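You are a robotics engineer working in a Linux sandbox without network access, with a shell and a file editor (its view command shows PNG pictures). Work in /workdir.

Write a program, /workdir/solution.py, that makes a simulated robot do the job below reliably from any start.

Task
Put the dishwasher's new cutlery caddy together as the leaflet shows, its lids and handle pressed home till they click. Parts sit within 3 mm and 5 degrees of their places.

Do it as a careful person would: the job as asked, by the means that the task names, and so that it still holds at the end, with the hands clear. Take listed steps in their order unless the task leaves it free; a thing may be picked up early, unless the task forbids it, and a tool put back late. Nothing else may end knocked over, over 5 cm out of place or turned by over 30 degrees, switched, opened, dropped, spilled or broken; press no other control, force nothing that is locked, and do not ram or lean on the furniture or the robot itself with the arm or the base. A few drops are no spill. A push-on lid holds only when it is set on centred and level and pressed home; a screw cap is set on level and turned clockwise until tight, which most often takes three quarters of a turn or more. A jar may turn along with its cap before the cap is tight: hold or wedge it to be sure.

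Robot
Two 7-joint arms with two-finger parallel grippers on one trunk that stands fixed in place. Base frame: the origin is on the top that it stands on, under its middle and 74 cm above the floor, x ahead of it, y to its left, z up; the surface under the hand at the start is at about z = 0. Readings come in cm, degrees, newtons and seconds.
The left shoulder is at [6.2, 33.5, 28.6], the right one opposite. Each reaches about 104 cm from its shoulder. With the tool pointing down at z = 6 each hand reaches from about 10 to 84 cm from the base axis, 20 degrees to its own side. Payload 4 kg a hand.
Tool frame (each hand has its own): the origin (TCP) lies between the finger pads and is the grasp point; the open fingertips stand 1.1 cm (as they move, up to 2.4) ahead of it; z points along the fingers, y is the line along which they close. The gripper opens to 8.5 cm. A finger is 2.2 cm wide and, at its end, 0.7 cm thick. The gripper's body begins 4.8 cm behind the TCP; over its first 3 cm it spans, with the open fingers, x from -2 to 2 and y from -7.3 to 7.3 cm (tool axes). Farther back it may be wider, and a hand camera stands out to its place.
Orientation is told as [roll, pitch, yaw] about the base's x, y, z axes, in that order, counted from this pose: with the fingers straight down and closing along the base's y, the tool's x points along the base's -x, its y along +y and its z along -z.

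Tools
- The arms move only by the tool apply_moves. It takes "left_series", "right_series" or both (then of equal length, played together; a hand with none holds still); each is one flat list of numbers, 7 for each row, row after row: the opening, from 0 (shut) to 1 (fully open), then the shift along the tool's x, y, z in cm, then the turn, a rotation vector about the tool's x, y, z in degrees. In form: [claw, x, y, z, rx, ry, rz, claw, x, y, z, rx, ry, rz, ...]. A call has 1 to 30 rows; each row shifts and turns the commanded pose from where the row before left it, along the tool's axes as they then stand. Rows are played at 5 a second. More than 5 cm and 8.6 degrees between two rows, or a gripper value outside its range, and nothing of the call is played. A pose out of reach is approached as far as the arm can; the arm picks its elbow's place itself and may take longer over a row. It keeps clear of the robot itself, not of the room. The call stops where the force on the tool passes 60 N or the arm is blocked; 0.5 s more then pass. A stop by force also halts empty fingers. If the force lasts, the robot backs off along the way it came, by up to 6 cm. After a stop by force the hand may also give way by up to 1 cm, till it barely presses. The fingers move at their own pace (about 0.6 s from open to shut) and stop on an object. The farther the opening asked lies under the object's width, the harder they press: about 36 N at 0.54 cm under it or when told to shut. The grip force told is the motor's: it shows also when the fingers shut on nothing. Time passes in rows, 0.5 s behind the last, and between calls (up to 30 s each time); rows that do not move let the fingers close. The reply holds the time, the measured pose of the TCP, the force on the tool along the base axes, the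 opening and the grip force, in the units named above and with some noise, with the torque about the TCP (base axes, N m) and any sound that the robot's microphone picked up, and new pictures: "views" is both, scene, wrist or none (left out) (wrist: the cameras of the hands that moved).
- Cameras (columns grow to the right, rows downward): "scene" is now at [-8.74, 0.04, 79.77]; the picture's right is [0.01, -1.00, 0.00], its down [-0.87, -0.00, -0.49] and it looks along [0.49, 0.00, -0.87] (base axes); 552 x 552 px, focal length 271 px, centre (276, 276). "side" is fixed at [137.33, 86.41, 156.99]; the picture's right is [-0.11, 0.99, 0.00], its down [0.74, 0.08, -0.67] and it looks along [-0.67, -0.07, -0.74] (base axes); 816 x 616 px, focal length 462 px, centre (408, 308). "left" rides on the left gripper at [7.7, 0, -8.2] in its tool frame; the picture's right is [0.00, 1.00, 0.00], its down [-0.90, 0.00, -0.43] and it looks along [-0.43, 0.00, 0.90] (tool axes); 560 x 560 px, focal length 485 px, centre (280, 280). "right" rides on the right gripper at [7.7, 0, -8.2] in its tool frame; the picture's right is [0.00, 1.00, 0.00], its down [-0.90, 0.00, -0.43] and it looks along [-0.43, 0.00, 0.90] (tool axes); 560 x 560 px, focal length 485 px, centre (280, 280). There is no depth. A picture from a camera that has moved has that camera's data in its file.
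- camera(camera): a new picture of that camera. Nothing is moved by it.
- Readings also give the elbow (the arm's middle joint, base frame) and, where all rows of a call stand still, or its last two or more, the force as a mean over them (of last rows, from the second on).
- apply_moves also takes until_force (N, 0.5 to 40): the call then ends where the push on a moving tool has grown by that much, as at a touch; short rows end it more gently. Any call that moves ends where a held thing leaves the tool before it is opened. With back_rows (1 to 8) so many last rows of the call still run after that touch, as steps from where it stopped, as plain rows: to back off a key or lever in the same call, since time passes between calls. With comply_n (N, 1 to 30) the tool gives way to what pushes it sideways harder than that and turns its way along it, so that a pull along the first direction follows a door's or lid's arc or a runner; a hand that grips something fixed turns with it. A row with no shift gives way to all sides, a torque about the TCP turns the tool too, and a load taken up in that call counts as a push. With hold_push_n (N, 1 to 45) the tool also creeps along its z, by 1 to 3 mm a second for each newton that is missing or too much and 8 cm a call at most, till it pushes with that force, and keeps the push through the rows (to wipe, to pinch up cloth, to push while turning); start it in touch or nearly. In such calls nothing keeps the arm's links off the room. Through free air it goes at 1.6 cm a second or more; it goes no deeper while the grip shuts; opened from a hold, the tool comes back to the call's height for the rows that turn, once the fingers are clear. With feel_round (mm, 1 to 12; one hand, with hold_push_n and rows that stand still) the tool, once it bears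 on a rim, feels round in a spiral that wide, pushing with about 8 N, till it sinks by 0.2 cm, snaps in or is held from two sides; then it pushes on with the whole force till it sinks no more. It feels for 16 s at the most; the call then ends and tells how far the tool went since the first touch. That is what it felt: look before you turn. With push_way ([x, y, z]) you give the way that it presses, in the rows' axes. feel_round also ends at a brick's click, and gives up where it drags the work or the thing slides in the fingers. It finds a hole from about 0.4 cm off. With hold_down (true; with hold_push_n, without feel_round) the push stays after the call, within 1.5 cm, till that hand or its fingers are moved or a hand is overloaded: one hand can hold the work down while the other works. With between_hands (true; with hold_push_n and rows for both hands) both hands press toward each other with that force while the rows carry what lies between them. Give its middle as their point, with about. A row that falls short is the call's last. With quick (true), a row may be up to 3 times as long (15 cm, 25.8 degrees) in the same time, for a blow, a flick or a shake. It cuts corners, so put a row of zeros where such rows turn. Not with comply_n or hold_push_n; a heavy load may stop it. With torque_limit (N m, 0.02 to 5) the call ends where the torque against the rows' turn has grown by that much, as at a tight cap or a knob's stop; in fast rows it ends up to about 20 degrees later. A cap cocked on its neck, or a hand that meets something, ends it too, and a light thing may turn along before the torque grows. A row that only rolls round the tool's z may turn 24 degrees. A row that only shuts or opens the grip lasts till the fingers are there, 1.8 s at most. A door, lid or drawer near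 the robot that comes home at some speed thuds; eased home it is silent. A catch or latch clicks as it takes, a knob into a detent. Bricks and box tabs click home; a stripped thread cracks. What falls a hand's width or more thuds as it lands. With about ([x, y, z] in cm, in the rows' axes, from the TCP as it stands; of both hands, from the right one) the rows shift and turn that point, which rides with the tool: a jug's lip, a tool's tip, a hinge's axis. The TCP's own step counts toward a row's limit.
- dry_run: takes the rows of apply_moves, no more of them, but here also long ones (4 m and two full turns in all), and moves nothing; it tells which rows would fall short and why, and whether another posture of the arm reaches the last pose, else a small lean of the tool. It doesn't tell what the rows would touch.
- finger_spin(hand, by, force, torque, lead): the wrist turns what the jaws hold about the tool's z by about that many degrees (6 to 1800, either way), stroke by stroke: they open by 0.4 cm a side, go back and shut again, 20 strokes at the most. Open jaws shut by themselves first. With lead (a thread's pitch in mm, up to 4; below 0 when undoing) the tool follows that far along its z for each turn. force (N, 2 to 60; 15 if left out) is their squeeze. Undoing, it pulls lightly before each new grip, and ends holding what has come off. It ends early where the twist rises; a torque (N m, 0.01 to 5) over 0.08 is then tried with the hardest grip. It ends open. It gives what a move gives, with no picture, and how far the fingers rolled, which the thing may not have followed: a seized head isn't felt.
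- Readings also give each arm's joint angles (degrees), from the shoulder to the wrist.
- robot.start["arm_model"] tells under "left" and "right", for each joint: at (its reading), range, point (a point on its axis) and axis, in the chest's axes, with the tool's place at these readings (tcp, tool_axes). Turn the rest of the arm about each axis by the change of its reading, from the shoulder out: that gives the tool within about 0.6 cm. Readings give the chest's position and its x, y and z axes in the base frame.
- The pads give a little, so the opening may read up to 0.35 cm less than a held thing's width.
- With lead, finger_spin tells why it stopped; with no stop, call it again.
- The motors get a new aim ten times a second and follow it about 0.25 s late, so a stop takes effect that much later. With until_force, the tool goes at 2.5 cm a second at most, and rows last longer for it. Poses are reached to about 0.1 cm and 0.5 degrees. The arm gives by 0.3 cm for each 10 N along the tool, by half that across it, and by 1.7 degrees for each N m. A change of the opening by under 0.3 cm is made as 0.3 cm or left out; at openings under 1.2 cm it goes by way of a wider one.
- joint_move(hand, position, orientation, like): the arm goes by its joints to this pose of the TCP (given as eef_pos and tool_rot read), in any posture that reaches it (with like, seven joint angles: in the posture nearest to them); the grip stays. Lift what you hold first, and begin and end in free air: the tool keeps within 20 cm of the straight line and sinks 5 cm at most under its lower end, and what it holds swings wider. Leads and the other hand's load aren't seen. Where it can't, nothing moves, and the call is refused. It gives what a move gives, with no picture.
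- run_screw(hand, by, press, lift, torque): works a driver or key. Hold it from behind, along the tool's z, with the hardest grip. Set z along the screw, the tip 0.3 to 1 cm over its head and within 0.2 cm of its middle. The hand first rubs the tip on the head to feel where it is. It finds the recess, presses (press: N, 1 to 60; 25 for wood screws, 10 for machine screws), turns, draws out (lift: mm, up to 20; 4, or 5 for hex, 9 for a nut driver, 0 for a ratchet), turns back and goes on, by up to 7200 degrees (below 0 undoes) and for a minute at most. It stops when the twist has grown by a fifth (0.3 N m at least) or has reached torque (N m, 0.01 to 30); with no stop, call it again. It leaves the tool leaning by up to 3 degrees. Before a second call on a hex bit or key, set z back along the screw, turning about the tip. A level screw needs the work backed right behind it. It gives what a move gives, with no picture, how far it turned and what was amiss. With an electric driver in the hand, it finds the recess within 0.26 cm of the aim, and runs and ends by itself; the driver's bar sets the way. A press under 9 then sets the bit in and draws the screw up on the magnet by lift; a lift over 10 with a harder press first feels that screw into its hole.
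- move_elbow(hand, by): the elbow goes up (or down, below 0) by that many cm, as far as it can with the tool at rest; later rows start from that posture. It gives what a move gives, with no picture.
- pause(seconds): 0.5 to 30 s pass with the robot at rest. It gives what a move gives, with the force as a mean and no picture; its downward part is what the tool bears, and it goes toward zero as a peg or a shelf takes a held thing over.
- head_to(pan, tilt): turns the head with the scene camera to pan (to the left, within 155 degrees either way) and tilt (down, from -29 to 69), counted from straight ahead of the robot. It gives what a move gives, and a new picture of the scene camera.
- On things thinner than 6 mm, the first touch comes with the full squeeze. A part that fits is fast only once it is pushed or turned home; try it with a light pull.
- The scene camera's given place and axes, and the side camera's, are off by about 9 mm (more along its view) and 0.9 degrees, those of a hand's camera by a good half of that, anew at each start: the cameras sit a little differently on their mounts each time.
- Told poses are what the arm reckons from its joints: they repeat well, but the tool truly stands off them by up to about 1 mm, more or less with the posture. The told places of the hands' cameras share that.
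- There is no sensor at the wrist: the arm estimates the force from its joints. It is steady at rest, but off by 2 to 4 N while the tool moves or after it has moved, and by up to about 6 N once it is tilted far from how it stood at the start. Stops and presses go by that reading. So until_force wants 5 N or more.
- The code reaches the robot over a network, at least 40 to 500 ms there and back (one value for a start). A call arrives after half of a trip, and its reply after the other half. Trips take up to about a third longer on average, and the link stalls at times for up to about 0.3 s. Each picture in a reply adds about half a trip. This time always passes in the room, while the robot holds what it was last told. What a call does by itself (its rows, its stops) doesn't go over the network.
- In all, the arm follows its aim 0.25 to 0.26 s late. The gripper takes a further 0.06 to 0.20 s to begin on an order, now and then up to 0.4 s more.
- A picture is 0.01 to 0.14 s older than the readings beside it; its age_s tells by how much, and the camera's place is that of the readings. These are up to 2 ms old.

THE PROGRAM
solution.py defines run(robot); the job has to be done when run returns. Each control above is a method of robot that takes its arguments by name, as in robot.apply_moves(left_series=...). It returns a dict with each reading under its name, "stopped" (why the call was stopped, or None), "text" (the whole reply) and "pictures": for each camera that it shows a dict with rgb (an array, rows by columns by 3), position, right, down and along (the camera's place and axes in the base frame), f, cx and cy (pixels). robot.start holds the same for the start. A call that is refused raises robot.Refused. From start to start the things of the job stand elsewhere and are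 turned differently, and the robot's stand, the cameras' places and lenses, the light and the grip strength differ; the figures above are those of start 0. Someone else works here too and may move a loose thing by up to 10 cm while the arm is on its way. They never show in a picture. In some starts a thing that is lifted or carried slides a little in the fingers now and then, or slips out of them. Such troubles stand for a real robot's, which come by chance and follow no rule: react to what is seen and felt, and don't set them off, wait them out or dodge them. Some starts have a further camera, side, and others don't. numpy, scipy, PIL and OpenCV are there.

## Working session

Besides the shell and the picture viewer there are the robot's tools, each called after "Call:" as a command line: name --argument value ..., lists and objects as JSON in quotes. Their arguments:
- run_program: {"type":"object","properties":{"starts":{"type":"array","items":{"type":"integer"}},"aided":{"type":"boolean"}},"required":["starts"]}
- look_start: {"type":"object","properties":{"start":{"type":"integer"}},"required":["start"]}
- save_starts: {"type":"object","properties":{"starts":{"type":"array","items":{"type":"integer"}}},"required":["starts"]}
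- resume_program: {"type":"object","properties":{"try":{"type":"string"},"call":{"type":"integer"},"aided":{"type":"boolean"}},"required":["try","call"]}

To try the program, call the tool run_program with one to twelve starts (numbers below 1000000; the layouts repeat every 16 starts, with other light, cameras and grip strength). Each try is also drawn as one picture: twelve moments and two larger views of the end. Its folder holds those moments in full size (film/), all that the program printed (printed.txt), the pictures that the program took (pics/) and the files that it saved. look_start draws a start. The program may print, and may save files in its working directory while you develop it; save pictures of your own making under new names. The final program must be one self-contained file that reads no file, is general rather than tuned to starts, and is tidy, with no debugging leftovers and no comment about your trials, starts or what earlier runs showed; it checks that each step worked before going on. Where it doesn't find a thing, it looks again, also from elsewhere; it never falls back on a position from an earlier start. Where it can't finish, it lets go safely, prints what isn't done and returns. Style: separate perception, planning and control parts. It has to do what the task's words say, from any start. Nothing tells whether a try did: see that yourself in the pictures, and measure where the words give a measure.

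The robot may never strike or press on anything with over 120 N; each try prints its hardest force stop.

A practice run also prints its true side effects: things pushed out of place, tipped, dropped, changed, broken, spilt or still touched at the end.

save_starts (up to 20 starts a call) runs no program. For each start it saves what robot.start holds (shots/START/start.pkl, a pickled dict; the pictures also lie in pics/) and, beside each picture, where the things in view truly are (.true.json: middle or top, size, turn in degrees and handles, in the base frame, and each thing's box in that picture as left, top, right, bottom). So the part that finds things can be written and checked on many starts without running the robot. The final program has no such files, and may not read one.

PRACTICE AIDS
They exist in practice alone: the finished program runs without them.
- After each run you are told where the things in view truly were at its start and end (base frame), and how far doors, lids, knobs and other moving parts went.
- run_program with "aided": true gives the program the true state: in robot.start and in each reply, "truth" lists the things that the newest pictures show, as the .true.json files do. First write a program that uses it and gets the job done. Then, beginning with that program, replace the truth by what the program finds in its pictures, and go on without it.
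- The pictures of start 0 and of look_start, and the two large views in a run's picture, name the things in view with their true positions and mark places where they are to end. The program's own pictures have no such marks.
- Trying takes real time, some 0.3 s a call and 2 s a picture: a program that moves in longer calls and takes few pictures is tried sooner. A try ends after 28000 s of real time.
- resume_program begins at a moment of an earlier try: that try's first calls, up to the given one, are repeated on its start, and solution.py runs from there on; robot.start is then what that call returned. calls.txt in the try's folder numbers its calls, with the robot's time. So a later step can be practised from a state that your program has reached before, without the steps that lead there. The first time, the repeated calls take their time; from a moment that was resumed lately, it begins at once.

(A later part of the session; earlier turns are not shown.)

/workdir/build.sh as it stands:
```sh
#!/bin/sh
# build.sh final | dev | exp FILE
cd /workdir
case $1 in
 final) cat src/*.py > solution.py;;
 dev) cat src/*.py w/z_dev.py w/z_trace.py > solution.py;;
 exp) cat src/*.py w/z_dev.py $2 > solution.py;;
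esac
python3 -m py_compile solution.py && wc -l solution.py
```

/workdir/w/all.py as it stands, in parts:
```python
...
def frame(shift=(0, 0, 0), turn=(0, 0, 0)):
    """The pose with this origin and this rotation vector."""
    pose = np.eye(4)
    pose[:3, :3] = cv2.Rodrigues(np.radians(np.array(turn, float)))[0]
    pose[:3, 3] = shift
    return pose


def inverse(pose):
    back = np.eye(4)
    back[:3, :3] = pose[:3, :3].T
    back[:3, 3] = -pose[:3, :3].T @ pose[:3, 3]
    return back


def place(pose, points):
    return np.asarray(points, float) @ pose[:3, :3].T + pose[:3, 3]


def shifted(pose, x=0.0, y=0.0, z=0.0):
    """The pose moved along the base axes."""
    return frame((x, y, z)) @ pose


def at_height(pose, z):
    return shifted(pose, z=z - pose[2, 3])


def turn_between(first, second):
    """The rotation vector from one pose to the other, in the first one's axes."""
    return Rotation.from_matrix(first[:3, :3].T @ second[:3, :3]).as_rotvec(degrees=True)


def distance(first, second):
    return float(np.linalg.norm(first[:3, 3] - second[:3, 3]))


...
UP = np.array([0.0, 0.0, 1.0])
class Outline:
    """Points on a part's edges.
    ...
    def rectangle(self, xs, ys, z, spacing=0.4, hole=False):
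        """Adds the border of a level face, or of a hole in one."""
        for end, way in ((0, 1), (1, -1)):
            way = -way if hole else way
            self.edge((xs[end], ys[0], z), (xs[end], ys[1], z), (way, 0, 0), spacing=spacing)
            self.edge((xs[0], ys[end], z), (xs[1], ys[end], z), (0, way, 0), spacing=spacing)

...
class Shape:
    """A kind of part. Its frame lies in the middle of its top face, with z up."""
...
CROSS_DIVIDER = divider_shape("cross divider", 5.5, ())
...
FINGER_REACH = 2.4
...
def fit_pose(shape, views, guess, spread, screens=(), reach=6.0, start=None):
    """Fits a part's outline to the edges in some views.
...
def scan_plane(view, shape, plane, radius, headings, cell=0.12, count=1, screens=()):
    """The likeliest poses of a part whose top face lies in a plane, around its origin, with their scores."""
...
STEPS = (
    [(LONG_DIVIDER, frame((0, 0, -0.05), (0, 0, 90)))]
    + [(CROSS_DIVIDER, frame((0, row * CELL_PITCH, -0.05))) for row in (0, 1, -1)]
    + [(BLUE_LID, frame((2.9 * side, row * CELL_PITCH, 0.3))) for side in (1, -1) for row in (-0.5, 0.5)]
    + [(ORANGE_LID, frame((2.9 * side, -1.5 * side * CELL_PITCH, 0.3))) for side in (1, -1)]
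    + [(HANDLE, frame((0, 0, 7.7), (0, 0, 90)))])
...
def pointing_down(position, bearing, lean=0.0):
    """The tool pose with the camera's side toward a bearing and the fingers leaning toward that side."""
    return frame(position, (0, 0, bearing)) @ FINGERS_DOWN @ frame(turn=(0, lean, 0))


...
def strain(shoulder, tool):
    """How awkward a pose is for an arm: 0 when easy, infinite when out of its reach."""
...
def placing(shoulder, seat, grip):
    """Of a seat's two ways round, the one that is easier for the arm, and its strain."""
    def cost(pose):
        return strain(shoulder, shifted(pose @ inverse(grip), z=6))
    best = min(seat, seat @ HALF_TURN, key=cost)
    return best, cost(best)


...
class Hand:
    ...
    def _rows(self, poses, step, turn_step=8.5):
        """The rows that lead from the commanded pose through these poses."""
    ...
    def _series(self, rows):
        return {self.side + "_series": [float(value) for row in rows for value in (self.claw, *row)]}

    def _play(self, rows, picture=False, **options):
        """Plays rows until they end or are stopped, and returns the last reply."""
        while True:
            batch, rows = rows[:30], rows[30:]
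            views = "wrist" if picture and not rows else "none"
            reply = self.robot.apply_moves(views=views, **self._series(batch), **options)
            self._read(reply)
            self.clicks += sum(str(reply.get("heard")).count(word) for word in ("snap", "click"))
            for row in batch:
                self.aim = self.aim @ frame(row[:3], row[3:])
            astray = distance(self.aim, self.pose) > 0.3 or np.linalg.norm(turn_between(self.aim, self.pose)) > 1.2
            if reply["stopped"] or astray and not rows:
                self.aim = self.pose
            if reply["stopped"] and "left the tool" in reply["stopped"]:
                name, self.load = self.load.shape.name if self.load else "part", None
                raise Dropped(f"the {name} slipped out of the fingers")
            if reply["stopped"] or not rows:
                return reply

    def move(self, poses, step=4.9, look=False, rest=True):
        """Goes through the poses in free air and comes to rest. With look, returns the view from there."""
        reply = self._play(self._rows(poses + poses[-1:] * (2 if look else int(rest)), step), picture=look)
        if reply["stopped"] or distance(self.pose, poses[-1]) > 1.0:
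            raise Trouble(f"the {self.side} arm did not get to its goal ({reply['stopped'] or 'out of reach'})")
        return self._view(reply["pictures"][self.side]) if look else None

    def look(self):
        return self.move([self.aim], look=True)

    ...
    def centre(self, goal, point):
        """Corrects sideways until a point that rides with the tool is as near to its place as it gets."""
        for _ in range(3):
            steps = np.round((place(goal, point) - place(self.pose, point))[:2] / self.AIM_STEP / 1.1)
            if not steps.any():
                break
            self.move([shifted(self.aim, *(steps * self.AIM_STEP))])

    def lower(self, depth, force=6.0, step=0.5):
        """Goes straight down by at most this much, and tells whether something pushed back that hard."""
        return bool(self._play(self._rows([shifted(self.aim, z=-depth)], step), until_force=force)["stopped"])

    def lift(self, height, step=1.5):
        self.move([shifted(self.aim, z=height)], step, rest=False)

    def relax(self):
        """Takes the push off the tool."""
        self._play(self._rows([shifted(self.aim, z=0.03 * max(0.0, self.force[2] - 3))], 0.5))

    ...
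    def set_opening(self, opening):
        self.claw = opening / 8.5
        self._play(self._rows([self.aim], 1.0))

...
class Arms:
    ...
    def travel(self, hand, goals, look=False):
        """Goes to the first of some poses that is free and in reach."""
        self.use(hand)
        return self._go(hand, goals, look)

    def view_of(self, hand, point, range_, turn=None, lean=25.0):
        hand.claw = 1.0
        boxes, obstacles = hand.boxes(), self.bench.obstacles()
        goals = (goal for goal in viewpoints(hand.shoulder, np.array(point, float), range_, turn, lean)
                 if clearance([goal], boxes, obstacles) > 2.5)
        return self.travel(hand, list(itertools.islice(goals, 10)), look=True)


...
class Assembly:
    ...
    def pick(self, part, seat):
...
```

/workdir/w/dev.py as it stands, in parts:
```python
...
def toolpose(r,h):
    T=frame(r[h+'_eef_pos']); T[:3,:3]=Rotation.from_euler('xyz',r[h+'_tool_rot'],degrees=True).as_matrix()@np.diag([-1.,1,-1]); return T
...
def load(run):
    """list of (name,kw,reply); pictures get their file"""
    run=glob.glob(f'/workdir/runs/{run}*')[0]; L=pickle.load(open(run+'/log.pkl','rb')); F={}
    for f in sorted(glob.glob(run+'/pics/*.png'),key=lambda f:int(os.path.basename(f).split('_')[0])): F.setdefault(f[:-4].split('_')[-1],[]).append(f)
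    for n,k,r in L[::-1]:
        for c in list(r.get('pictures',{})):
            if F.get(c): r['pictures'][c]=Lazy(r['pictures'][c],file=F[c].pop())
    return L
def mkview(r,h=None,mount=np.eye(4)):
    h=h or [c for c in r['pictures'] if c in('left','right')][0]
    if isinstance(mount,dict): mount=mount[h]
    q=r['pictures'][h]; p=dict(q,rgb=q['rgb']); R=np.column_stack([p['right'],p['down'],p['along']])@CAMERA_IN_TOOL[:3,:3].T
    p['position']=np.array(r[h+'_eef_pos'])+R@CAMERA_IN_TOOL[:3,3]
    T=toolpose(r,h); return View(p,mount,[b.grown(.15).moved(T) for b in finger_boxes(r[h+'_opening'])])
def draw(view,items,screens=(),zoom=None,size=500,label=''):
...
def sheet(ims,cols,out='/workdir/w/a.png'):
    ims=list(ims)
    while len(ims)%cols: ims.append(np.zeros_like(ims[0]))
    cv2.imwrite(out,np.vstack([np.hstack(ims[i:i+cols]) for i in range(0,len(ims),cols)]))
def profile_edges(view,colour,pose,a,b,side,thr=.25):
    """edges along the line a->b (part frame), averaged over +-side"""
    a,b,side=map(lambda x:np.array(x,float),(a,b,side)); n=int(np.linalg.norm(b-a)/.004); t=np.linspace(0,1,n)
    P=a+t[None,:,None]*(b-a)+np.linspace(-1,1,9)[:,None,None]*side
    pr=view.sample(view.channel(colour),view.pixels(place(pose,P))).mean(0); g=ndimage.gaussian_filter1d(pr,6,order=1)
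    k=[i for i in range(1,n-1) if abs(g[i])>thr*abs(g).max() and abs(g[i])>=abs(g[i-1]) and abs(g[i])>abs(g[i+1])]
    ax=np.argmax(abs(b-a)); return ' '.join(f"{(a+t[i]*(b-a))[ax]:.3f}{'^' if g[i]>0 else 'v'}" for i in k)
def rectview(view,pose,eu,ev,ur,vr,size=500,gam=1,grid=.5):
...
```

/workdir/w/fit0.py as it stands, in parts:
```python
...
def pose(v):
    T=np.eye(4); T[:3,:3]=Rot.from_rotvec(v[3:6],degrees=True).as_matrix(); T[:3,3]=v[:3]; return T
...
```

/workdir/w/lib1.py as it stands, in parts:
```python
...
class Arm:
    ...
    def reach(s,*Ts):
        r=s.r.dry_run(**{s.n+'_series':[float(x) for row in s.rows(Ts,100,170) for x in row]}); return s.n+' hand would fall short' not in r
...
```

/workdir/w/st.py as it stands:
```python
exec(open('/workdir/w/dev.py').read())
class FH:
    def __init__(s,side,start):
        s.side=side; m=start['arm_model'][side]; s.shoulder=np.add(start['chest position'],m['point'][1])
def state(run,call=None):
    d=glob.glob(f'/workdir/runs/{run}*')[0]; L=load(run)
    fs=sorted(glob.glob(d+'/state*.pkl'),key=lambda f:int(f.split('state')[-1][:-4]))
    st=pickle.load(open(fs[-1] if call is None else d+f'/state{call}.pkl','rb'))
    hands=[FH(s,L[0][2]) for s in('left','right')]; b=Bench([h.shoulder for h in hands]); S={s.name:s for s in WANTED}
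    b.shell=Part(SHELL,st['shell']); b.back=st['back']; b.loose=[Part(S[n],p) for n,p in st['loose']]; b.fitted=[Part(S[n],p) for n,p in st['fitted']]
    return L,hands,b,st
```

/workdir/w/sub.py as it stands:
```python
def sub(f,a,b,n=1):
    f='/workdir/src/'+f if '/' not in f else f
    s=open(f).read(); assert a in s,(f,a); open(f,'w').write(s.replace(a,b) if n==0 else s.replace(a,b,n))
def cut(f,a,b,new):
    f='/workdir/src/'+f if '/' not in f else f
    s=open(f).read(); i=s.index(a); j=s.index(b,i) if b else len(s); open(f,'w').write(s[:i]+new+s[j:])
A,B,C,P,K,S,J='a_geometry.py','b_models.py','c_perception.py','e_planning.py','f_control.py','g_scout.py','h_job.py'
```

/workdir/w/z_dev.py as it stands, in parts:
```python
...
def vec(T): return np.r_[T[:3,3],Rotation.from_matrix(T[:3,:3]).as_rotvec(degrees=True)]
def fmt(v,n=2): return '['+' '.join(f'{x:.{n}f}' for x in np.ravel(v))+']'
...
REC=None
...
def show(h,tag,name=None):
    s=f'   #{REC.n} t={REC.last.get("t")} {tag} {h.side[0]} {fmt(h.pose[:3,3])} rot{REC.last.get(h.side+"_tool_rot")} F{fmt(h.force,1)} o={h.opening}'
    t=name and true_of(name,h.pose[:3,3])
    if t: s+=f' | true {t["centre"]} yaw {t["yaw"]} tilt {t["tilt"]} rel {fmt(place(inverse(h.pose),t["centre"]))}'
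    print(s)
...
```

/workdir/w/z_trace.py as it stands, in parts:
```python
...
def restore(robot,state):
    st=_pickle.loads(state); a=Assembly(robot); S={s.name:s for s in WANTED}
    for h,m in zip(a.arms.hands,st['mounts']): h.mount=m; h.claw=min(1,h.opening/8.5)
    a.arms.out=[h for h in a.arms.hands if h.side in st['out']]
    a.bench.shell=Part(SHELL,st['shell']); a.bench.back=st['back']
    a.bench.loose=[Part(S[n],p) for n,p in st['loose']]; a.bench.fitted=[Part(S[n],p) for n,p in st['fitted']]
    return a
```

```bash
cd /workdir; cat > w/t2.py <<'E'
exec(open('/workdir/w/dev.py').read())
ims=[]
for run,n0 in (('016_start18',97),('017_start25',128),('017_start23',130)):
    L=load(run)
    print(run,'drop at',L[n0][2].get('left_eef_pos'),L[n0][2].get('right_eef_pos'))
    k=0
    for i,(n,kw,r) in enumerate(L):
        if i>n0 and r.get('pictures') and k<3:
            k+=1; v=mkview(r); ims.append(draw(v,[],zoom='all',size=520,label=f'{run} #{i}'))
            print('  ',i,[(t['centre'],t['yaw'],t['tilt']) for t in r.get('truth',[]) if 'cross' in t['name']])
sheet(ims,3)
L=load('017_start27')
for i in range(247,254): print(i,np.array(L[i][1].get('left_series',[0]*7)).reshape(-1,7).sum(0),L[i][2]['left_eef_pos'],L[i][2]['left_force'],L[i][2]['stopped'])
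print(L[249][2]['text'][:1500])
E
python3 w/t2.py
```

```text
016_start18 drop at [27.85, -21.49, 23.4] [36.3, -63.46, 30.05]
   100 [([26.6, -28.1, 3.2], 160.0, 90), ([36.1, 5.1, 5.7], -90.0, 0), ([26.5, -33.2, 5.3], -90.0, 4)]
   104 [([26.6, -28.1, 3.2], 160.0, 90), ([36.1, 5.1, 5.7], -90.0, 0), ([26.5, -33.2, 5.3], -90.0, 4)]
   109 [([26.6, -28.1, 3.2], 160.0, 90), ([36.1, 5.1, 5.7], -90.0, 0), ([26.5, -33.2, 5.3], -90.0, 4)]
017_start25 drop at [35.75, 63.43, 30.18] [36.62, -10.64, 22.57]
   131 [([36.0, 5.9, 5.7], -90.0, 0), ([35.9, 0.0, 5.7], -90.0, 0), ([35.8, -16.9, 2.6], 90.0, 111)]
   133 [([36.0, 5.9, 5.7], -90.0, 0), ([35.9, 0.0, 5.7], -90.0, 0), ([35.8, -16.9, 2.6], 90.0, 111)]
   137 [([36.0, 5.9, 5.7], -90.0, 0), ([35.9, 0.0, 5.7], -90.0, 0), ([35.8, -16.9, 2.6], 90.0, 111)]
017_start23 drop at [35.75, 63.42, 30.05] [26.65, -23.53, 12.98]
   133 [([26.6, -23.8, 5.3], -90.0, 3), ([36.0, 5.0, 5.7], -90.0, 0), ([26.5, -32.8, 5.3], -90.0, 2)]
   135 [([26.6, -23.8, 5.3], -90.0, 3), ([36.0, 5.0, 5.7], -90.0, 0), ([26.5, -32.8, 5.3], -90.0, 2)]
   139 [([26.6, -23.8, 5.3], -90.0, 3), ([36.0, 5.0, 5.7], -90.0, 0), ([26.5, -32.8, 5.3], -90.0, 2)]
247 [0.    0.011 0.    1.385 0.    0.    0.   ] [38.64, -18.83, 13.15] [-0.3, 1.8, 2.3] stopped in row 7 (left hand): the force on the tool changed by as much as was asked; the commanded pose now lies on the row's line, as far along as the tool got
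248 [0.    0.026 0.    2.5   0.    0.    0.   ] [38.66, -18.87, 13.15] [-1.3, 1.4, 1.5] stopped in row 12 (left hand): the force on the tool changed by as much as was asked; the commanded pose now lies on the row's line, as far along as the tool got
249 [0.    0.026 0.    2.5   0.    0.    0.   ] [38.72, -18.9, 13.0] [-6.4, 11.6, 35.2] None
250 [ 0.    -0.003  0.008 -0.966  0.     0.     0.   ] [38.73, -18.93, 13.0] [-4.1, 7.4, 22.1] None
251 [0.235 0.    0.    0.    0.    0.    0.   ] [38.73, -18.93, 13.02] [0.9, 0.3, 0.6] None
252 [ 0.941 -0.017  0.035 -5.     0.     0.     0.   ] [38.73, -18.89, 16.52] [0.6, 0.9, -0.5] None
253 [ 1.647 -0.099 -0.017 -9.479  0.     0.     0.   ] [38.68, -18.85, 25.98] [-0.8, 0.1, 1.4] None
t: 475.4
left_eef_pos: [38.72, -18.9, 13.0]
left_tool_rot: [0.5, -0.2, -180.0]
left_force: [-6.4, 11.6, 35.2]
left_ft_torque: [0.11, -0.02, -0.02]
left_opening: 0.47
left_gripper_force: 34.6
left_joint angles: [51.8, 50.6, -12.6, 62.1, 10.0, 68.1, -63.6]
left_elbow: [26.5, 7.91, 55.39]
right_eef_pos: [36.14, -62.7, 30.16]
right_tool_rot: [0.1, 0.2, 179.6]
right_force: [1.1, 0.0, 0.4]
right_ft_torque: [0.21, 0.22, 0.15]
right_opening: 8.53
right_gripper_force: 0.1
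right_joint angles: [-37.2, 16.2, 10.2, 88.6, -3.0, 75.3, 47.3]
right_elbow: [15.11, -40.59, 68.98]
left joints allow a turn about the tool's z of: [260.0, -140.0]
chest position: [-0.01, -0.01, 28.58]
chest axes: [[1.0, 0.0, 0.0005], [0.0, 1.0, -0.0002], [-0.0005, 0.0002, 1.0]]
head pan, tilt: [-4.2, 54.0]
heard: snap
```

View /workdir/w/a.png

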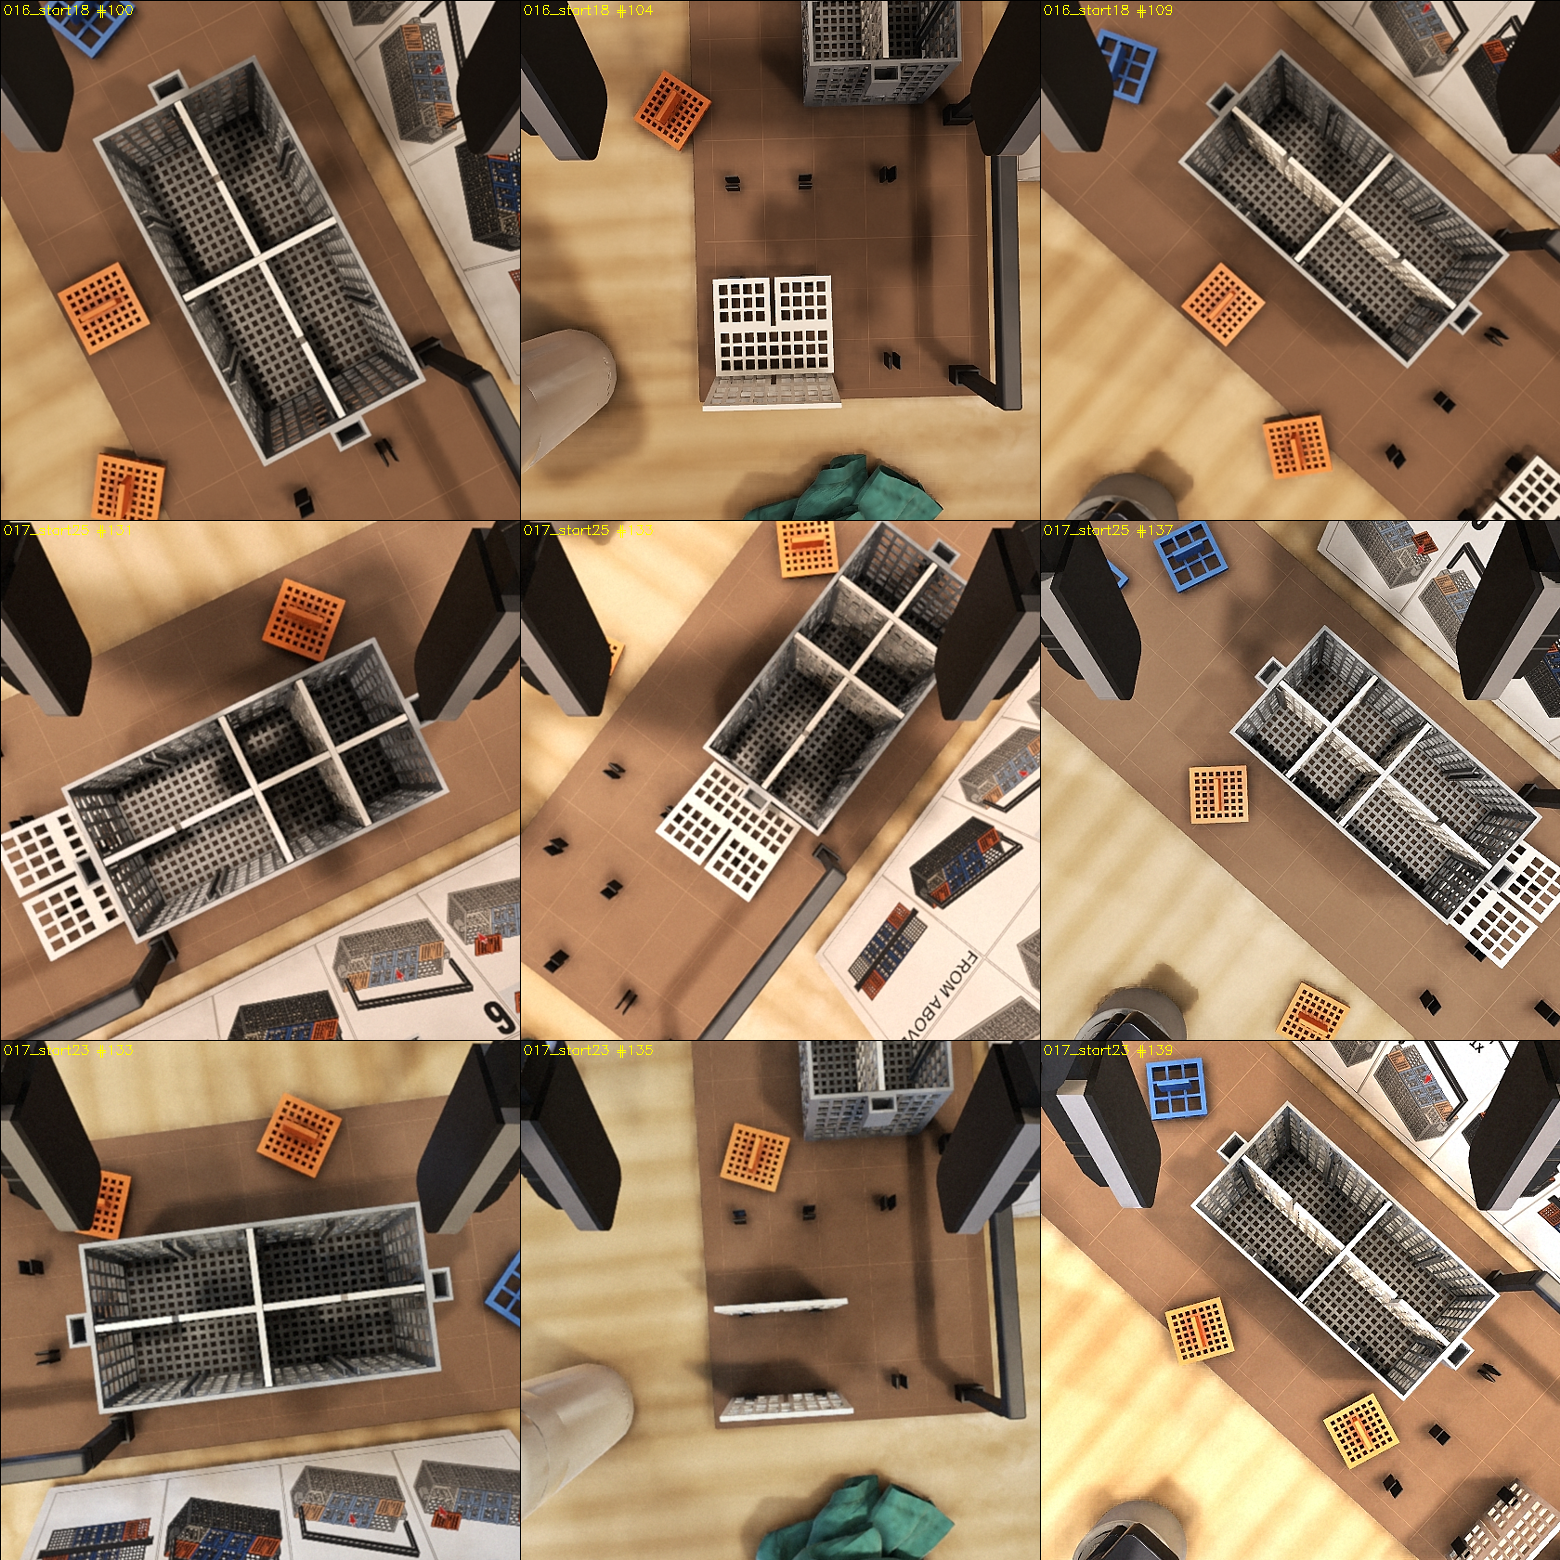

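```bash
cd /workdir
cat > w/t2.py <<'E'
exec(open('/workdir/w/st.py').read())
L,hands,b,st=state('016_start18')
mount=dict(zip(('left','right'),st['mounts']))
v=mkview(L[104][2],mount=mount)
P=frame((26.6,-28.1,3.4))
a=rectview(v,P,(1,0,0),(0,1,0),(-6.5,6.5),(-5.5,5.5),size=650,grid=1)
for y in (3.5,-1.2): print('x edges',y,profile_edges(v,(0,0,1),P,(-6.5,y,0),(6.5,y,0),(0,.1,0)))
print('y edges',profile_edges(v,(0,0,1),P,(-3.4,-5.5,0),(-3.4,5.5,0),(.1,0,0)))
print('y edges',profile_edges(v,(0,0,1),P,(0.03,-5.5,0),(0.03,5.5,0),(.05,0,0)))
# long divider side view
for i,(n,k,r) in enumerate(L[:60]):
    if r.get('pictures') and i>0: print(i,list(r['pictures']),fmt(mkview(r).pose[:3,3],0),end='; ')
cv2.imwrite('w/a.png',a)
E
python3 w/t2.py
```

```text
x edges 3.5 -5.452^ -4.928v -4.107^ -3.795v -2.995^ -2.667v -1.807^ -1.538v -0.682^ -0.150v 0.286^ 0.818v 1.679^ 1.947v 2.807^ 3.079v 3.935^ 4.279v 5.064^ 5.588v
x edges -1.2 -5.376^ -4.851v -3.991^ -3.719v -2.859^ -2.591v -1.723^ -1.390v -0.590^ -0.246v 0.538^ 0.886v 1.671^ 2.019v 2.803^ 3.147v 3.943^ 4.279v 5.144^ 5.668v
y edges -4.624^ -4.095v -3.143^ -2.791v -1.839^ -1.507v -0.618^ 0.426v 1.387^ 1.731v 2.687^ 3.035v 3.991^ 4.512v 4.604^ 4.688v
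y edges -5.460v -4.584^ -3.999v -3.039^ -2.771v -1.819^ -1.467v -0.522^ 0.010v
4 ['left'] [31 5 47]; 7 ['left'] [37 8 43]; 9 ['left'] [46 8 42]; 11 ['left'] [49 -7 38]; 13 ['left'] [34 -5 41]; 15 ['left'] [33 4 43]; 19 ['right'] [37 2 41]; 21 ['right'] [47 4 40]; 23 ['right'] [46 18 37]; 25 ['right'] [32 15 39]; 27 ['right'] [33 5 41]; 31 ['left'] [31 5 47]; 33 ['left'] [29 34 47]; 37 ['right'] [33 -30 47]; 40 ['right'] [37 -9 40]; 41 ['right'] [38 -15 23]; 47 ['right'] [36 13 30]; 
```

View /workdir/w/a.png

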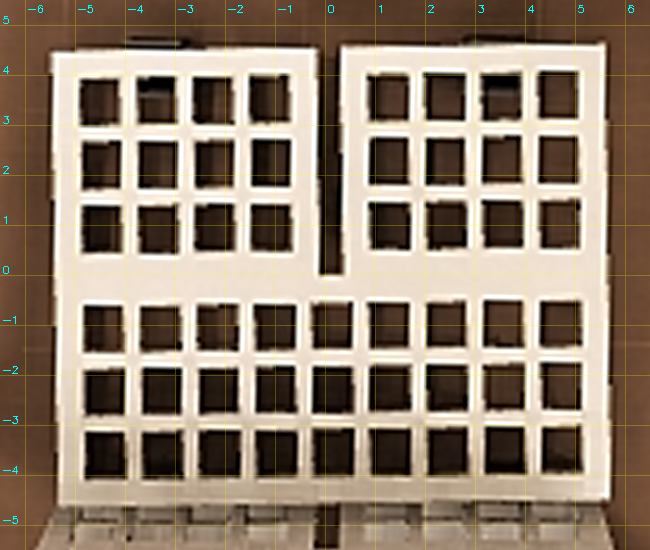

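```bash
cd /workdir; cat > w/e1.py <<'E'
exec(open('/workdir/w/sub.py').read())
sub(K,'''            astray = distance(self.aim, self.pose) > 0.3 or np.linalg.norm(turn_between(self.aim, self.pose)) > 1.2
            if reply["stopped"] or astray and not rows:
                self.aim = self.pose
''','''            if reply["stopped"] or any("out of reach" in key for key in reply):
                self.aim, rows = self.pose, []
''')
sub(K,'''            if reply["stopped"] or not rows:
                return reply''','''            if not rows:
                return reply''')
sub(K,'''        self._play(self._rows([shifted(self.aim, z=0.03 * max(0.0, self.force[2] - 3))], 0.5))''','''        self._play(self._rows([at_height(self.aim, max(self.aim[2, 3], self.pose[2, 3]))], 0.5))''')
E
python3 w/e1.py; cat > w/t2.py <<'E'
exec(open('/workdir/w/st.py').read())
for c in (65,86):
    L,hands,b,st=state('017_start25',c)
    print(c,st['out'],fmt(b.shell.pose[:3,3]),[(p.shape.name[:6],fmt(p.pose[:3,3],0)) for p in b.loose])
n=0
for f in glob.glob('runs/01[67]*/log.pkl'):
    L=pickle.load(open(f,'rb'))
    for i,(nm,k,r) in enumerate(L):
        for kk in r:
            if 'out of reach' in kk: print(f,i,kk,r[kk][:150]); print([l for l in r['text'].split('\n') if 'command' in l])
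E
python3 w/t2.py
```

```text
65 ['right'] [35.88 -0.01 10.22] [('orange', '[24 10 1]'), ('orange', '[13 -12 1]'), ('blue l', '[32 34 2]'), ('blue l', '[41 28 1]'), ('blue l', '[19 38 1]'), ('blue l', '[40 41 1]'), ('cross ', '[26 -38 10]'), ('cross ', '[26 -29 10]'), ('handle', '[45 -26 11]'), ('cross ', '[26 -19 10]')]
86 ['right'] [35.89 0.05 10.26] [('orange', '[24 10 1]'), ('orange', '[13 -12 1]'), ('blue l', '[32 34 2]'), ('blue l', '[41 28 1]'), ('blue l', '[19 38 1]'), ('blue l', '[40 41 1]'), ('cross ', '[26 -38 10]'), ('cross ', '[26 -29 10]'), ('handle', '[45 -26 11]')]
runs/016_start21/log.pkl 109 left hand out of reach, approached as far as the arm can row 23 (row 23: joint 4 at its end (1 is at the shoulder); short by 2.3 cm and 0.0 degrees)
[]
runs/017_start29/log.pkl 195 right hand out of reach, approached as far as the arm can row 2 (row 2: the arm would meet the other arm; short by 2.4 cm and 0.0 degrees)
[]
runs/017_start29/log.pkl 196 right hand out of reach, approached as far as the arm can row 1 (row 1: the arm would meet the other arm; short by 1.4 cm and 0.0 degrees)
[]
```

```bash
cd /workdir; cat > w/t2.py <<'E'
exec(open('/workdir/w/dev.py').read())
for run,i0,h in (('016_start21',109,'left'),('017_start29',195,'right')):
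    L=load(run); T=None
    for i in range(i0-4,min(len(L),i0+3)):
        n,k,r=L[i]
        if n!='apply_moves' or h+'_series' not in k: print(i,n); continue
        rows=np.array(k[h+'_series']).reshape(-1,7)
        if T is not None:
            for w in rows: T=T@frame(w[1:4],w[4:])
            print(i,len(rows),'aim',fmt(T[:3,3]),'pose',r[h+'_eef_pos'],r[h+'_joint angles'])
        else: T=toolpose(r,h)
E
python3 w/t2.py
```

```text
105 dry_run
106 apply_moves
107 dry_run
108 dry_run
110 1 aim [29.73 -29.66 30.07] pose [29.74, -29.65, 30.11] [68.6, 63.8, -36.2, 1.7, 35.1, 112.8, -69.7]
111 dry_run
192 3 aim [18.17 30.11 8.25] pose [18.19, 30.1, 8.29] [94.5, 63.8, 47.6, 53.6, -45.2, 79.9, -73.6]
193 dry_run
194 dry_run
195 6 aim [18.18 30.14 29.96] pose [18.24, 30.1, 13.03] [93.6, 60.9, 47.8, 50.1, -43.2, 85.0, -75.6]
196 9 aim [18.18 30.14 42.93] pose [18.23, 30.11, 13.02] [93.7, 60.9, 47.8, 50.1, -43.2, 85.0, -75.6]
```

```bash
cd /workdir; cat > w/mkx.sh <<'E'
#!/bin/sh
# mkx.sh EXPFILE [STATEFILE] : builds an experiment with tracing and an embedded state
cd /workdir; cat w/z_trace.py > w/x_tmp.py
[ -n "$2" ] && python3 -c "print('STATE=',repr(open('$2','rb').read()))" >> w/x_tmp.py
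cat $1 >> w/x_tmp.py; ./build.sh exp w/x_tmp.py
E
chmod +x w/mkx.sh; cat > w/x_a.py <<'E'
def face_shape():
    o=Outline(); o.rectangle((-5.5,5.5),(-4.55,4.55),0)
    for xs,ys in (((-5.5,5.5),(0,4.55)),((-5.5,-.25),(-4.55,0)),((.25,5.5),(-4.55,0))):
        spans=[]
        for (low,high),pitch in zip((xs,ys),(1.14,1.28)):
            n=round((high-low-.7)/pitch); st=np.linspace(low+.5,high-.2,n+1); spans.append(list(zip(st[:-1],st[1:]-.3)))
        for hole in itertools.product(*spans): o.rectangle(*hole,0,spacing=.5,hole=True)
    o.rectangle((-.25,.25),(-4.55,0),0,hole=True)
    return Shape('cross face',(0,0,1),o,[],.4,(1,1,.3,2,2,5))
FACE=face_shape()
def flat(a,hand,xy,z=1.2):
    v=a.arms.view_of(hand,(*xy,z),32)
    s=scan_plane(v,FACE,frame((*xy,z)),10,np.arange(0,360,2),.15)[0]
    f=fit_pose(FACE,[v],s[1],FACE.spread,reach=3); print('flat',s[0],f.support,fmt(vec(f.pose)),[t for t in REC.truth if 'cross' in t['name']]); return f.pose
def experiment(robot):
    a=restore(robot,STATE); b=a.bench
    part=min([p for p in b.loose if p.shape is CROSS_DIVIDER],key=lambda p:abs(p.pose[1,3]))
    h=a.pick(part,STEPS[1][1])
    spot=frame((28,24,9.9)); spot,_=placing(h.shoulder,spot,h.load.pose)
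    tool=spot@inverse(h.load.pose)
    a.arms.travel(h,[shifted(tool,z=3)])
    h.lower(4,force=6); h.relax(); show(h,'stood','cross divider')
    load=h.load; h.load=None; h.set_opening(2.2); h.look(); show(h,'open','cross divider')
    h.lift(6); h.look(); show(h,'left standing','cross divider')
    h.lower(6); h.set_opening(0); h.look(); show(h,'regrip','cross divider')
    h.relax(); h.set_opening(2.2); h.lift(6); h.set_opening(0)
    # topple toward -y
    h.move([shifted(h.aim,y=2.5)]); h.move([shifted(h.aim,z=-3.5)]); h.move([shifted(h.aim,y=-4)],step=1); h.lift(10)
    P=flat(a,h,(28,19.5))
    # corner pinch on the corner nearest to the robot's right
    corners=[(sx,sy) for sx in(1,-1) for sy in (1,-1)]
    sx,sy=min(corners,key=lambda c:place(P,(5.5*c[0],4.55*c[1],0))@[1,-1,0])
    c=place(P,(5.5*sx,4.55*sy,0)); inward=P[:3,:3]@np.array([-sx,-sy,0])/2**.5
    mid=c+inward*3.6; bear=np.degrees(np.arctan2(inward[1],inward[0]))
    tool=min((pointing_down((*mid[:2],.8+2.4+.03),bear+k) for k in(0,180)),key=lambda t:strain(h.shoulder,t))
    h.claw=1; a.arms.travel(h,[shifted(tool,z=4)]); h.claw=7.9/8.5; h.move([shifted(tool,z=1)])
    # the fingers reach less far when open
    h.lower(4,force=6); h.relax(); h.look(); show(h,'touch','cross divider')
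    for o in np.arange(7.6,4.0,-.3):
        tip=lambda o:FINGER_REACH-1.3*(o/8.5)**2
        old=h.claw*8.5; h.claw=o/8.5; h.move([shifted(h.aim,z=tip(o)-tip(old))]); show(h,f'close {o:.1f} grip {REC.last[h.side+"_gripper_force"]}')
        if h.opening>o+.35: break
    h.look(); show(h,'closed','cross divider')
    try: h.lift(4); h.look(); show(h,'lifted','cross divider')
    except Trouble as e: print(e)
    h.set_opening(8); h.lift(12); h.set_opening(0)
    # friction on the table
    a.arms.travel(h,[pointing_down((18,-45,6),0)]); h.lower(5); 
    for d in ((0,1,0),(0,-1,0),(1,0,0)):
        r=robot.apply_moves(**h._series([[0]*6]*3+[[*(.3*np.array(d)),0,0,0]]*8),hold_push_n=20); print(d,r[h.side+'_force'],r[h.side+'_eef_pos'],r['stopped'])
E
w/mkx.sh w/x_a.py runs/017_start25/state65.pkl
```

```text
1357 solution.py
```

Call:
resume_program --try "017_start25" --call 65 --aided true

```text
start 25: the program ran to its end; ended at 232 s after 56 calls; force stops 0; side effects: none; picture: runs/018_start25/film.png
truly, at the start (base frame, cm): long divider middle [37.8, -28.0, 5.3], turned -90.0 degrees; cross divider middle [26.5, -28.8, 5.3], turned -90.0 degrees; cross divider middle [26.5, -19.3, 5.3], turned -90.0 degrees; cross divider middle [26.5, -37.8, 5.3], turned -90.0 degrees; blue grid lid middle [32.0, 34.5, 2.0], turned -90.0 degrees; blue grid lid middle [18.6, 38.0, 1.9], turned 82.0 degrees; blue grid lid middle [40.5, 41.5, 1.9], turned 166.0 degrees; blue grid lid middle [40.8, 28.5, 2.0], turned -113.0 degrees; orange grid lid middle [24.5, 10.2, 2.0], turned 134.0 degrees; orange grid lid middle [13.5, -12.2, 1.2], turned 13.0 degrees; caddy handle middle [45.0, -26.0, 5.9], turned -90.0 degrees; caddy leaflet middle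 [60.0, -1.3, 13.3], turned -89.0 degrees; cutlery caddy shell middle [36.0, 0.0, 5.6], turned -90.0 degrees; brown parts board middle [33.5, 0.0, 1.5], turned -90.0 degrees
truly, at the end (base frame, cm): long divider middle [36.0, 0.1, 5.7], turned -90.0 degrees; cross divider middle [26.5, -28.8, 5.3], turned -90.0 degrees; cross divider middle [28.0, 19.1, 1.0], turned 153.0 degrees; cross divider middle [26.5, -37.8, 5.3], turned -90.0 degrees; blue grid lid middle [32.0, 34.5, 2.0], turned -90.0 degrees; blue grid lid middle [18.6, 38.0, 1.9], turned 82.0 degrees; blue grid lid middle [40.5, 41.5, 1.9], turned 166.0 degrees; blue grid lid middle [40.8, 28.5, 2.0], turned -113.0 degrees; orange grid lid middle [24.5, 10.2, 2.0], turned 134.0 degrees; orange grid lid middle [13.5, -12.2, 1.2], turned 13.0 degrees; caddy handle middle [45.0, -26.0, 5.9], turned -90.0 degrees; cutlery caddy shell middle [36.0, 0.0, 5.6], turned -90.0 degrees; brown parts board middle [33.5, 0.0, 1.5], turned -90.0 degrees; caddy leaflet middle [60.0, -1.3, 13.3], turned -89.0 degrees
EXC Unreachable('the right hand has no free way to its goal')
calls 56 real 129 cpu 3
```

```bash
cd /workdir; grep -v "^ *File\|^    [a-z^~ ]" runs/018_start25/trace.txt | cut -c1-230 | tail -32
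```

```text
   #15 t=171.1 lift(6.0) r [28.09 24.11 15.00] rot[-0.3, -12.2, 179.7] F[0.3 0.1 -1.8] o=2.2
   #16 t=172.3 left standing r [28.07 24.12 14.95] rot[-0.2, -12.3, 179.7] F[0.5 0.3 -1.8] o=2.2 | true [28.0, 19.1, 1.0] yaw 153.0 tilt 90 rel [2.93 5.07 13.62]
   #17 t=175.4 lower(6.00,6) free r [28.12 24.12 8.90] rot[-0.2, -12.3, 179.8] F[0.2 0.5 0.5] o=2.2
   #18 t=176.7 opening(0.0) r [28.12 24.12 8.91] rot[-0.2, -12.3, 179.8] F[0.2 0.5 0.5] o=0.0
   #19 t=177.9 regrip r [28.12 24.12 8.92] rot[-0.2, -12.3, 179.8] F[0.2 0.4 0.6] o=0.0 | true [28.0, 19.1, 1.0] yaw 153.0 tilt 90 rel [1.59 5.05 7.74]
   #21 t=180.1 opening(2.2) r [28.12 24.12 8.91] rot[-0.2, -12.3, 179.7] F[0.3 0.4 0.5] o=2.2
   #22 t=181.5 lift(6.0) r [28.14 24.15 14.95] rot[-0.2, -12.2, 179.7] F[1.1 -0.6 -0.5] o=2.2
   #23 t=182.8 opening(0.0) r [28.15 24.17 14.96] rot[-0.2, -12.3, 179.7] F[1.2 -0.5 -0.2] o=0.0
   #27 t=188.5 lift(10.0) r [28.18 22.69 21.62] rot[-0.3, -12.2, 179.7] F[0.6 0.8 -0.8] o=0.0
flat 0.8472530841827393 0.9807559658632745 [27.90 19.13 1.09 0.06 -1.94 179.58] [{'name': 'cross divider', 'centre': [26.5, -28.8, 5.3], 'size': [0.4, 11.0, 9.1], 'yaw': -90.0, 'tilt': 2, 'foot_top_z': [0.8, 9.9]}, {'name': 'cross
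   #33 t=200.9 lower(4.00,6) HIT r [25.06 21.23 2.61] rot[0.1, -0.1, -45.2] F[0.5 0.3 0.8] o=7.87
   #35 t=202.9 touch r [25.06 21.24 2.61] rot[0.1, 0.0, -45.2] F[0.6 0.1 0.5] o=7.87 | true [28.0, 19.1, 1.0] yaw 118.0 tilt 90 rel [-3.59 0.58 1.61]
   #36 t=204.1 close 7.6 grip 0.5 r [25.02 21.23 2.71] rot[0.1, 0.0, -45.2] F[1.1 -0.7 0.0] o=7.6
   #37 t=205.1 close 7.3 grip 0.3 r [25.03 21.26 2.80] rot[0.1, 0.0, -45.2] F[0.4 -0.8 1.1] o=7.33
   #38 t=206.3 close 7.0 grip 1.0 r [25.03 21.18 2.88] rot[0.1, -0.1, -45.2] F[-0.6 -0.7 2.3] o=6.99
   #39 t=208.1 close 6.7 grip 7.2 r [25.06 21.18 3.13] rot[0.0, -0.2, -45.2] F[-1.5 -2.5 4.2] o=6.08
   #40 t=209.3 close 6.4 grip 0.5 r [25.07 21.22 3.04] rot[0.0, -0.2, -45.2] F[0.5 0.4 1.8] o=6.42
   #41 t=210.7 close 6.1 grip 0.2 r [25.07 21.21 3.16] rot[0.0, -0.2, -45.2] F[0.2 0.2 2.0] o=5.97
   #42 t=212.5 close 5.8 grip 0.4 r [25.08 21.23 3.18] rot[0.0, -0.2, -45.2] F[1.0 -1.6 2.5] o=5.89
   #43 t=214.2 close 5.5 grip 0.3 r [25.09 21.26 3.24] rot[0.0, -0.1, -45.2] F[-1.5 -0.7 3.7] o=5.59
   #44 t=215.3 close 5.2 grip 0.1 r [25.06 21.22 3.33] rot[0.0, -0.1, -45.2] F[-1.5 -0.4 2.8] o=5.21
   #45 t=217.0 close 4.9 grip 5.1 r [25.04 21.22 3.40] rot[0.1, -0.1, -45.2] F[-0.7 -0.7 9.9] o=4.79
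   #46 t=218.6 close 4.6 grip 0.6 r [25.03 21.22 3.41] rot[0.0, 0.0, -45.1] F[0.4 0.4 3.5] o=4.75
   #47 t=224.4 close 4.3 grip 0.4 r [24.99 21.21 3.47] rot[0.0, 0.0, -45.1] F[-1.5 1.5 4.5] o=4.33
   #48 t=225.7 closed r [24.99 21.21 3.47] rot[0.0, 0.0, -45.1] F[-1.6 1.5 4.5] o=4.33 | true [28.0, 19.1, 1.0] yaw -21.0 tilt 90 rel [-3.62 0.64 2.47]
   !! 49 226.7 stopped in row 3 (right hand): the held thing left the tool; the commanded pose is now the measured one {}
the part slipped out of the fingers
   #50 t=227.8 opening(8.0) r [25.01 21.22 6.09] rot[0.0, 0.0, -45.1] F[-1.9 -1.3 -2.4] o=8.06
   #51 t=230.0 lift(12.0) r [25.03 21.20 18.17] rot[0.1, 0.0, -45.2] F[1.9 -0.6 -2.1] o=8.06
   #52 t=231.4 opening(0.0) r [25.04 21.24 18.14] rot[0.1, 0.0, -45.2] F[1.8 -0.6 -1.5] o=0.0
Traceback (most recent call last):
<run_path>.Unreachable: the right hand has no free way to its goal
```

```bash
cd /workdir; grep -v "^ *File\|^    [a-z^~ ]" runs/018_start25/trace.txt | cut -c1-230 | sed -n 8,16p; cat > w/t2.py <<'E'
exec(open('/workdir/w/dev.py').read())
L=load('018_start25'); ims=[]
for i,(n,k,r) in enumerate(L):
    if i>12 and r.get('pictures'): ims.append(draw(mkview(r),[],zoom='all',size=330,label=f'#{i}'))
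sheet(ims,3)
E
python3 w/t2.py
```

```text
   #14 t=169.5 open r [28.11 24.13 8.98] rot[-0.2, -12.2, 179.7] F[0.5 -0.1 0.9] o=2.2 | true [28.0, 23.7, 5.3] yaw -90.0 tilt 6 rel [0.67 0.44 3.62]
   #15 t=171.1 lift(6.0) r [28.09 24.11 15.00] rot[-0.3, -12.2, 179.7] F[0.3 0.1 -1.8] o=2.2
   #16 t=172.3 left standing r [28.07 24.12 14.95] rot[-0.2, -12.3, 179.7] F[0.5 0.3 -1.8] o=2.2 | true [28.0, 19.1, 1.0] yaw 153.0 tilt 90 rel [2.93 5.07 13.62]
   #17 t=175.4 lower(6.00,6) free r [28.12 24.12 8.90] rot[-0.2, -12.3, 179.8] F[0.2 0.5 0.5] o=2.2
   #18 t=176.7 opening(0.0) r [28.12 24.12 8.91] rot[-0.2, -12.3, 179.8] F[0.2 0.5 0.5] o=0.0
   #19 t=177.9 regrip r [28.12 24.12 8.92] rot[-0.2, -12.3, 179.8] F[0.2 0.4 0.6] o=0.0 | true [28.0, 19.1, 1.0] yaw 153.0 tilt 90 rel [1.59 5.05 7.74]
   #21 t=180.1 opening(2.2) r [28.12 24.12 8.91] rot[-0.2, -12.3, 179.7] F[0.3 0.4 0.5] o=2.2
   #22 t=181.5 lift(6.0) r [28.14 24.15 14.95] rot[-0.2, -12.2, 179.7] F[1.1 -0.6 -0.5] o=2.2
   #23 t=182.8 opening(0.0) r [28.15 24.17 14.96] rot[-0.2, -12.3, 179.7] F[1.2 -0.5 -0.2] o=0.0
```

View /workdir/w/a.png

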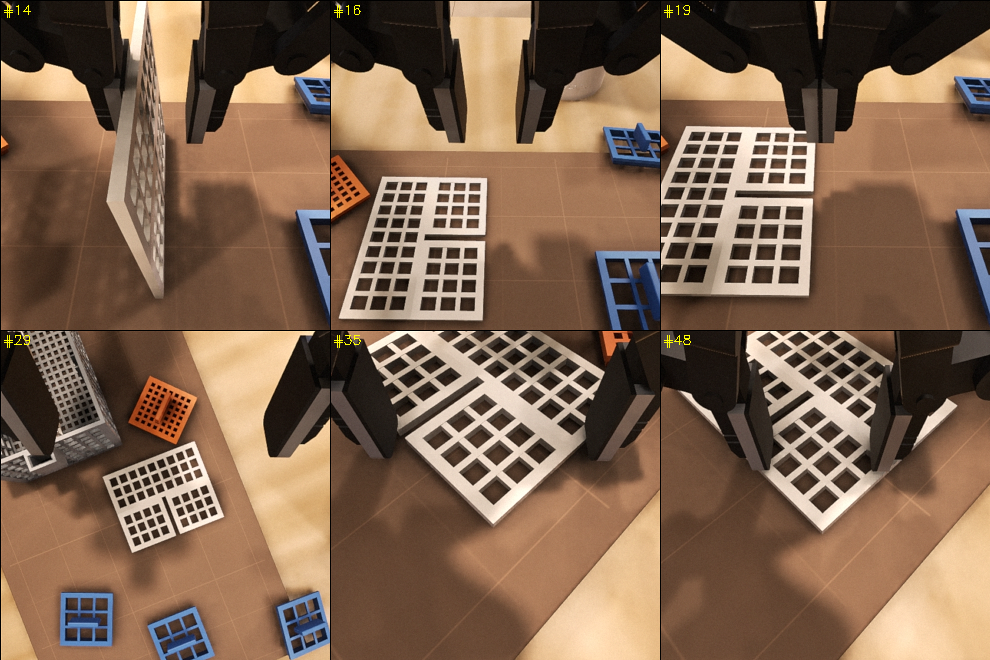

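```bash
cd /workdir; sed -n 1,4p runs/018_start25/calls.txt; tail -3 runs/018_start25/calls.txt; python3 - <<'E'
s=open('/workdir/w/x_a.py').read(); s=s[:s.index('def experiment')]
s+='''
tip=lambda o:FINGER_REACH-1.3*(o/8.5)**2
def pinch(a,h,mid,closing,o0,o1,tag):
    bear=np.degrees(np.arctan2(closing[1],closing[0]))+90
    tool=min((pointing_down((*mid[:2],.8+tip(o0)),bear+k) for k in(0,180)),key=lambda t:strain(h.shoulder,t))
    h.claw=o0/8.5; a.arms.travel(h,[shifted(tool,z=4)]); h.move([shifted(tool,z=1)]); h.centre(shifted(tool,z=1),(0,0,0))
    h.lower(2,force=6); h.relax(); h.move([shifted(h.aim,z=.05)]); show(h,tag+' touch','cross divider')
    for o in np.arange(o0-.35,o1,-.35):
        old=h.claw*8.5; h.claw=o/8.5; h.move([shifted(h.aim,z=tip(o)-tip(old))]); show(h,f'close {o:.1f} grip {REC.last[h.side+"_gripper_force"]}')
        if REC.last[h.side+"_gripper_force"]>12: break
    h.look(); show(h,'closed','cross divider')
    try: h.lift(4); h.look(); show(h,'lifted','cross divider'); h.lower(4.5)
    except Trouble as e: print(e)
    h.set_opening(o0); h.lift(12)
def experiment(robot):
    a=restore(robot,STATE); b=a.bench; h=a.arms.hands[1]
    b.loose.remove(min([p for p in b.loose if p.shape is CROSS_DIVIDER],key=lambda p:abs(p.pose[1,3])))
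    P=flat(a,h,(28,19.5))
    sx,sy=min([(sx,sy) for sx in(1,-1) for sy in (1,-1)],key=lambda c:place(P,(5.5*c[0],4.55*c[1],0))@[1,-1,0])
    c=place(P,(5.5*sx,4.55*sy,0)); inward=P[:3,:3]@np.array([-sx,-sy,0])/2**.5
    pinch(a,h,c+inward*1.8,np.cross(inward,UP),6.6,4.0,'corner')
    P=flat(a,h,(28,19.5))
    for al in (30,):
        u=np.array([sx*np.cos(np.radians(al)),np.sin(np.radians(al)),0]); v=np.array([-sx*u[1],abs(u[0]),0])
        a0=np.array([.25*sx,-4.55,0]); w=5.25/abs(u[0])
        mid=a0+u*w/2-v*(1.1-.2)
        pinch(a,h,place(P,mid),P[:3,:3]@u,w+1.1,w-1.2,'slot')
    P=flat(a,h,(28,19.5))
    h.claw=0; a.arms.travel(h,[pointing_down((38,20,14),0)]); h.lower(12)
    for d in ((0,1,0),(0,-1,0),(1,0,0)):
        r=robot.apply_moves(**h._series([[0]*6]*3+[[*(.2*np.array(d)),0,0,0]]*8),hold_push_n=20); print(d,r[h.side+'_force'],r[h.side+'_eef_pos'],r['stopped'])
'''
open('/workdir/w/x_b.py','w').write(s)
E
w/mkx.sh w/x_b.py runs/017_start25/state65.pkl
```

```text
1 0.2 s dry_run
2 6.0 s apply_moves
3 6.2 s dry_run
4 9.4 s apply_moves
119 231.8 s dry_run
120 231.9 s dry_run
121 232.1 s dry_run
1352 solution.py
```

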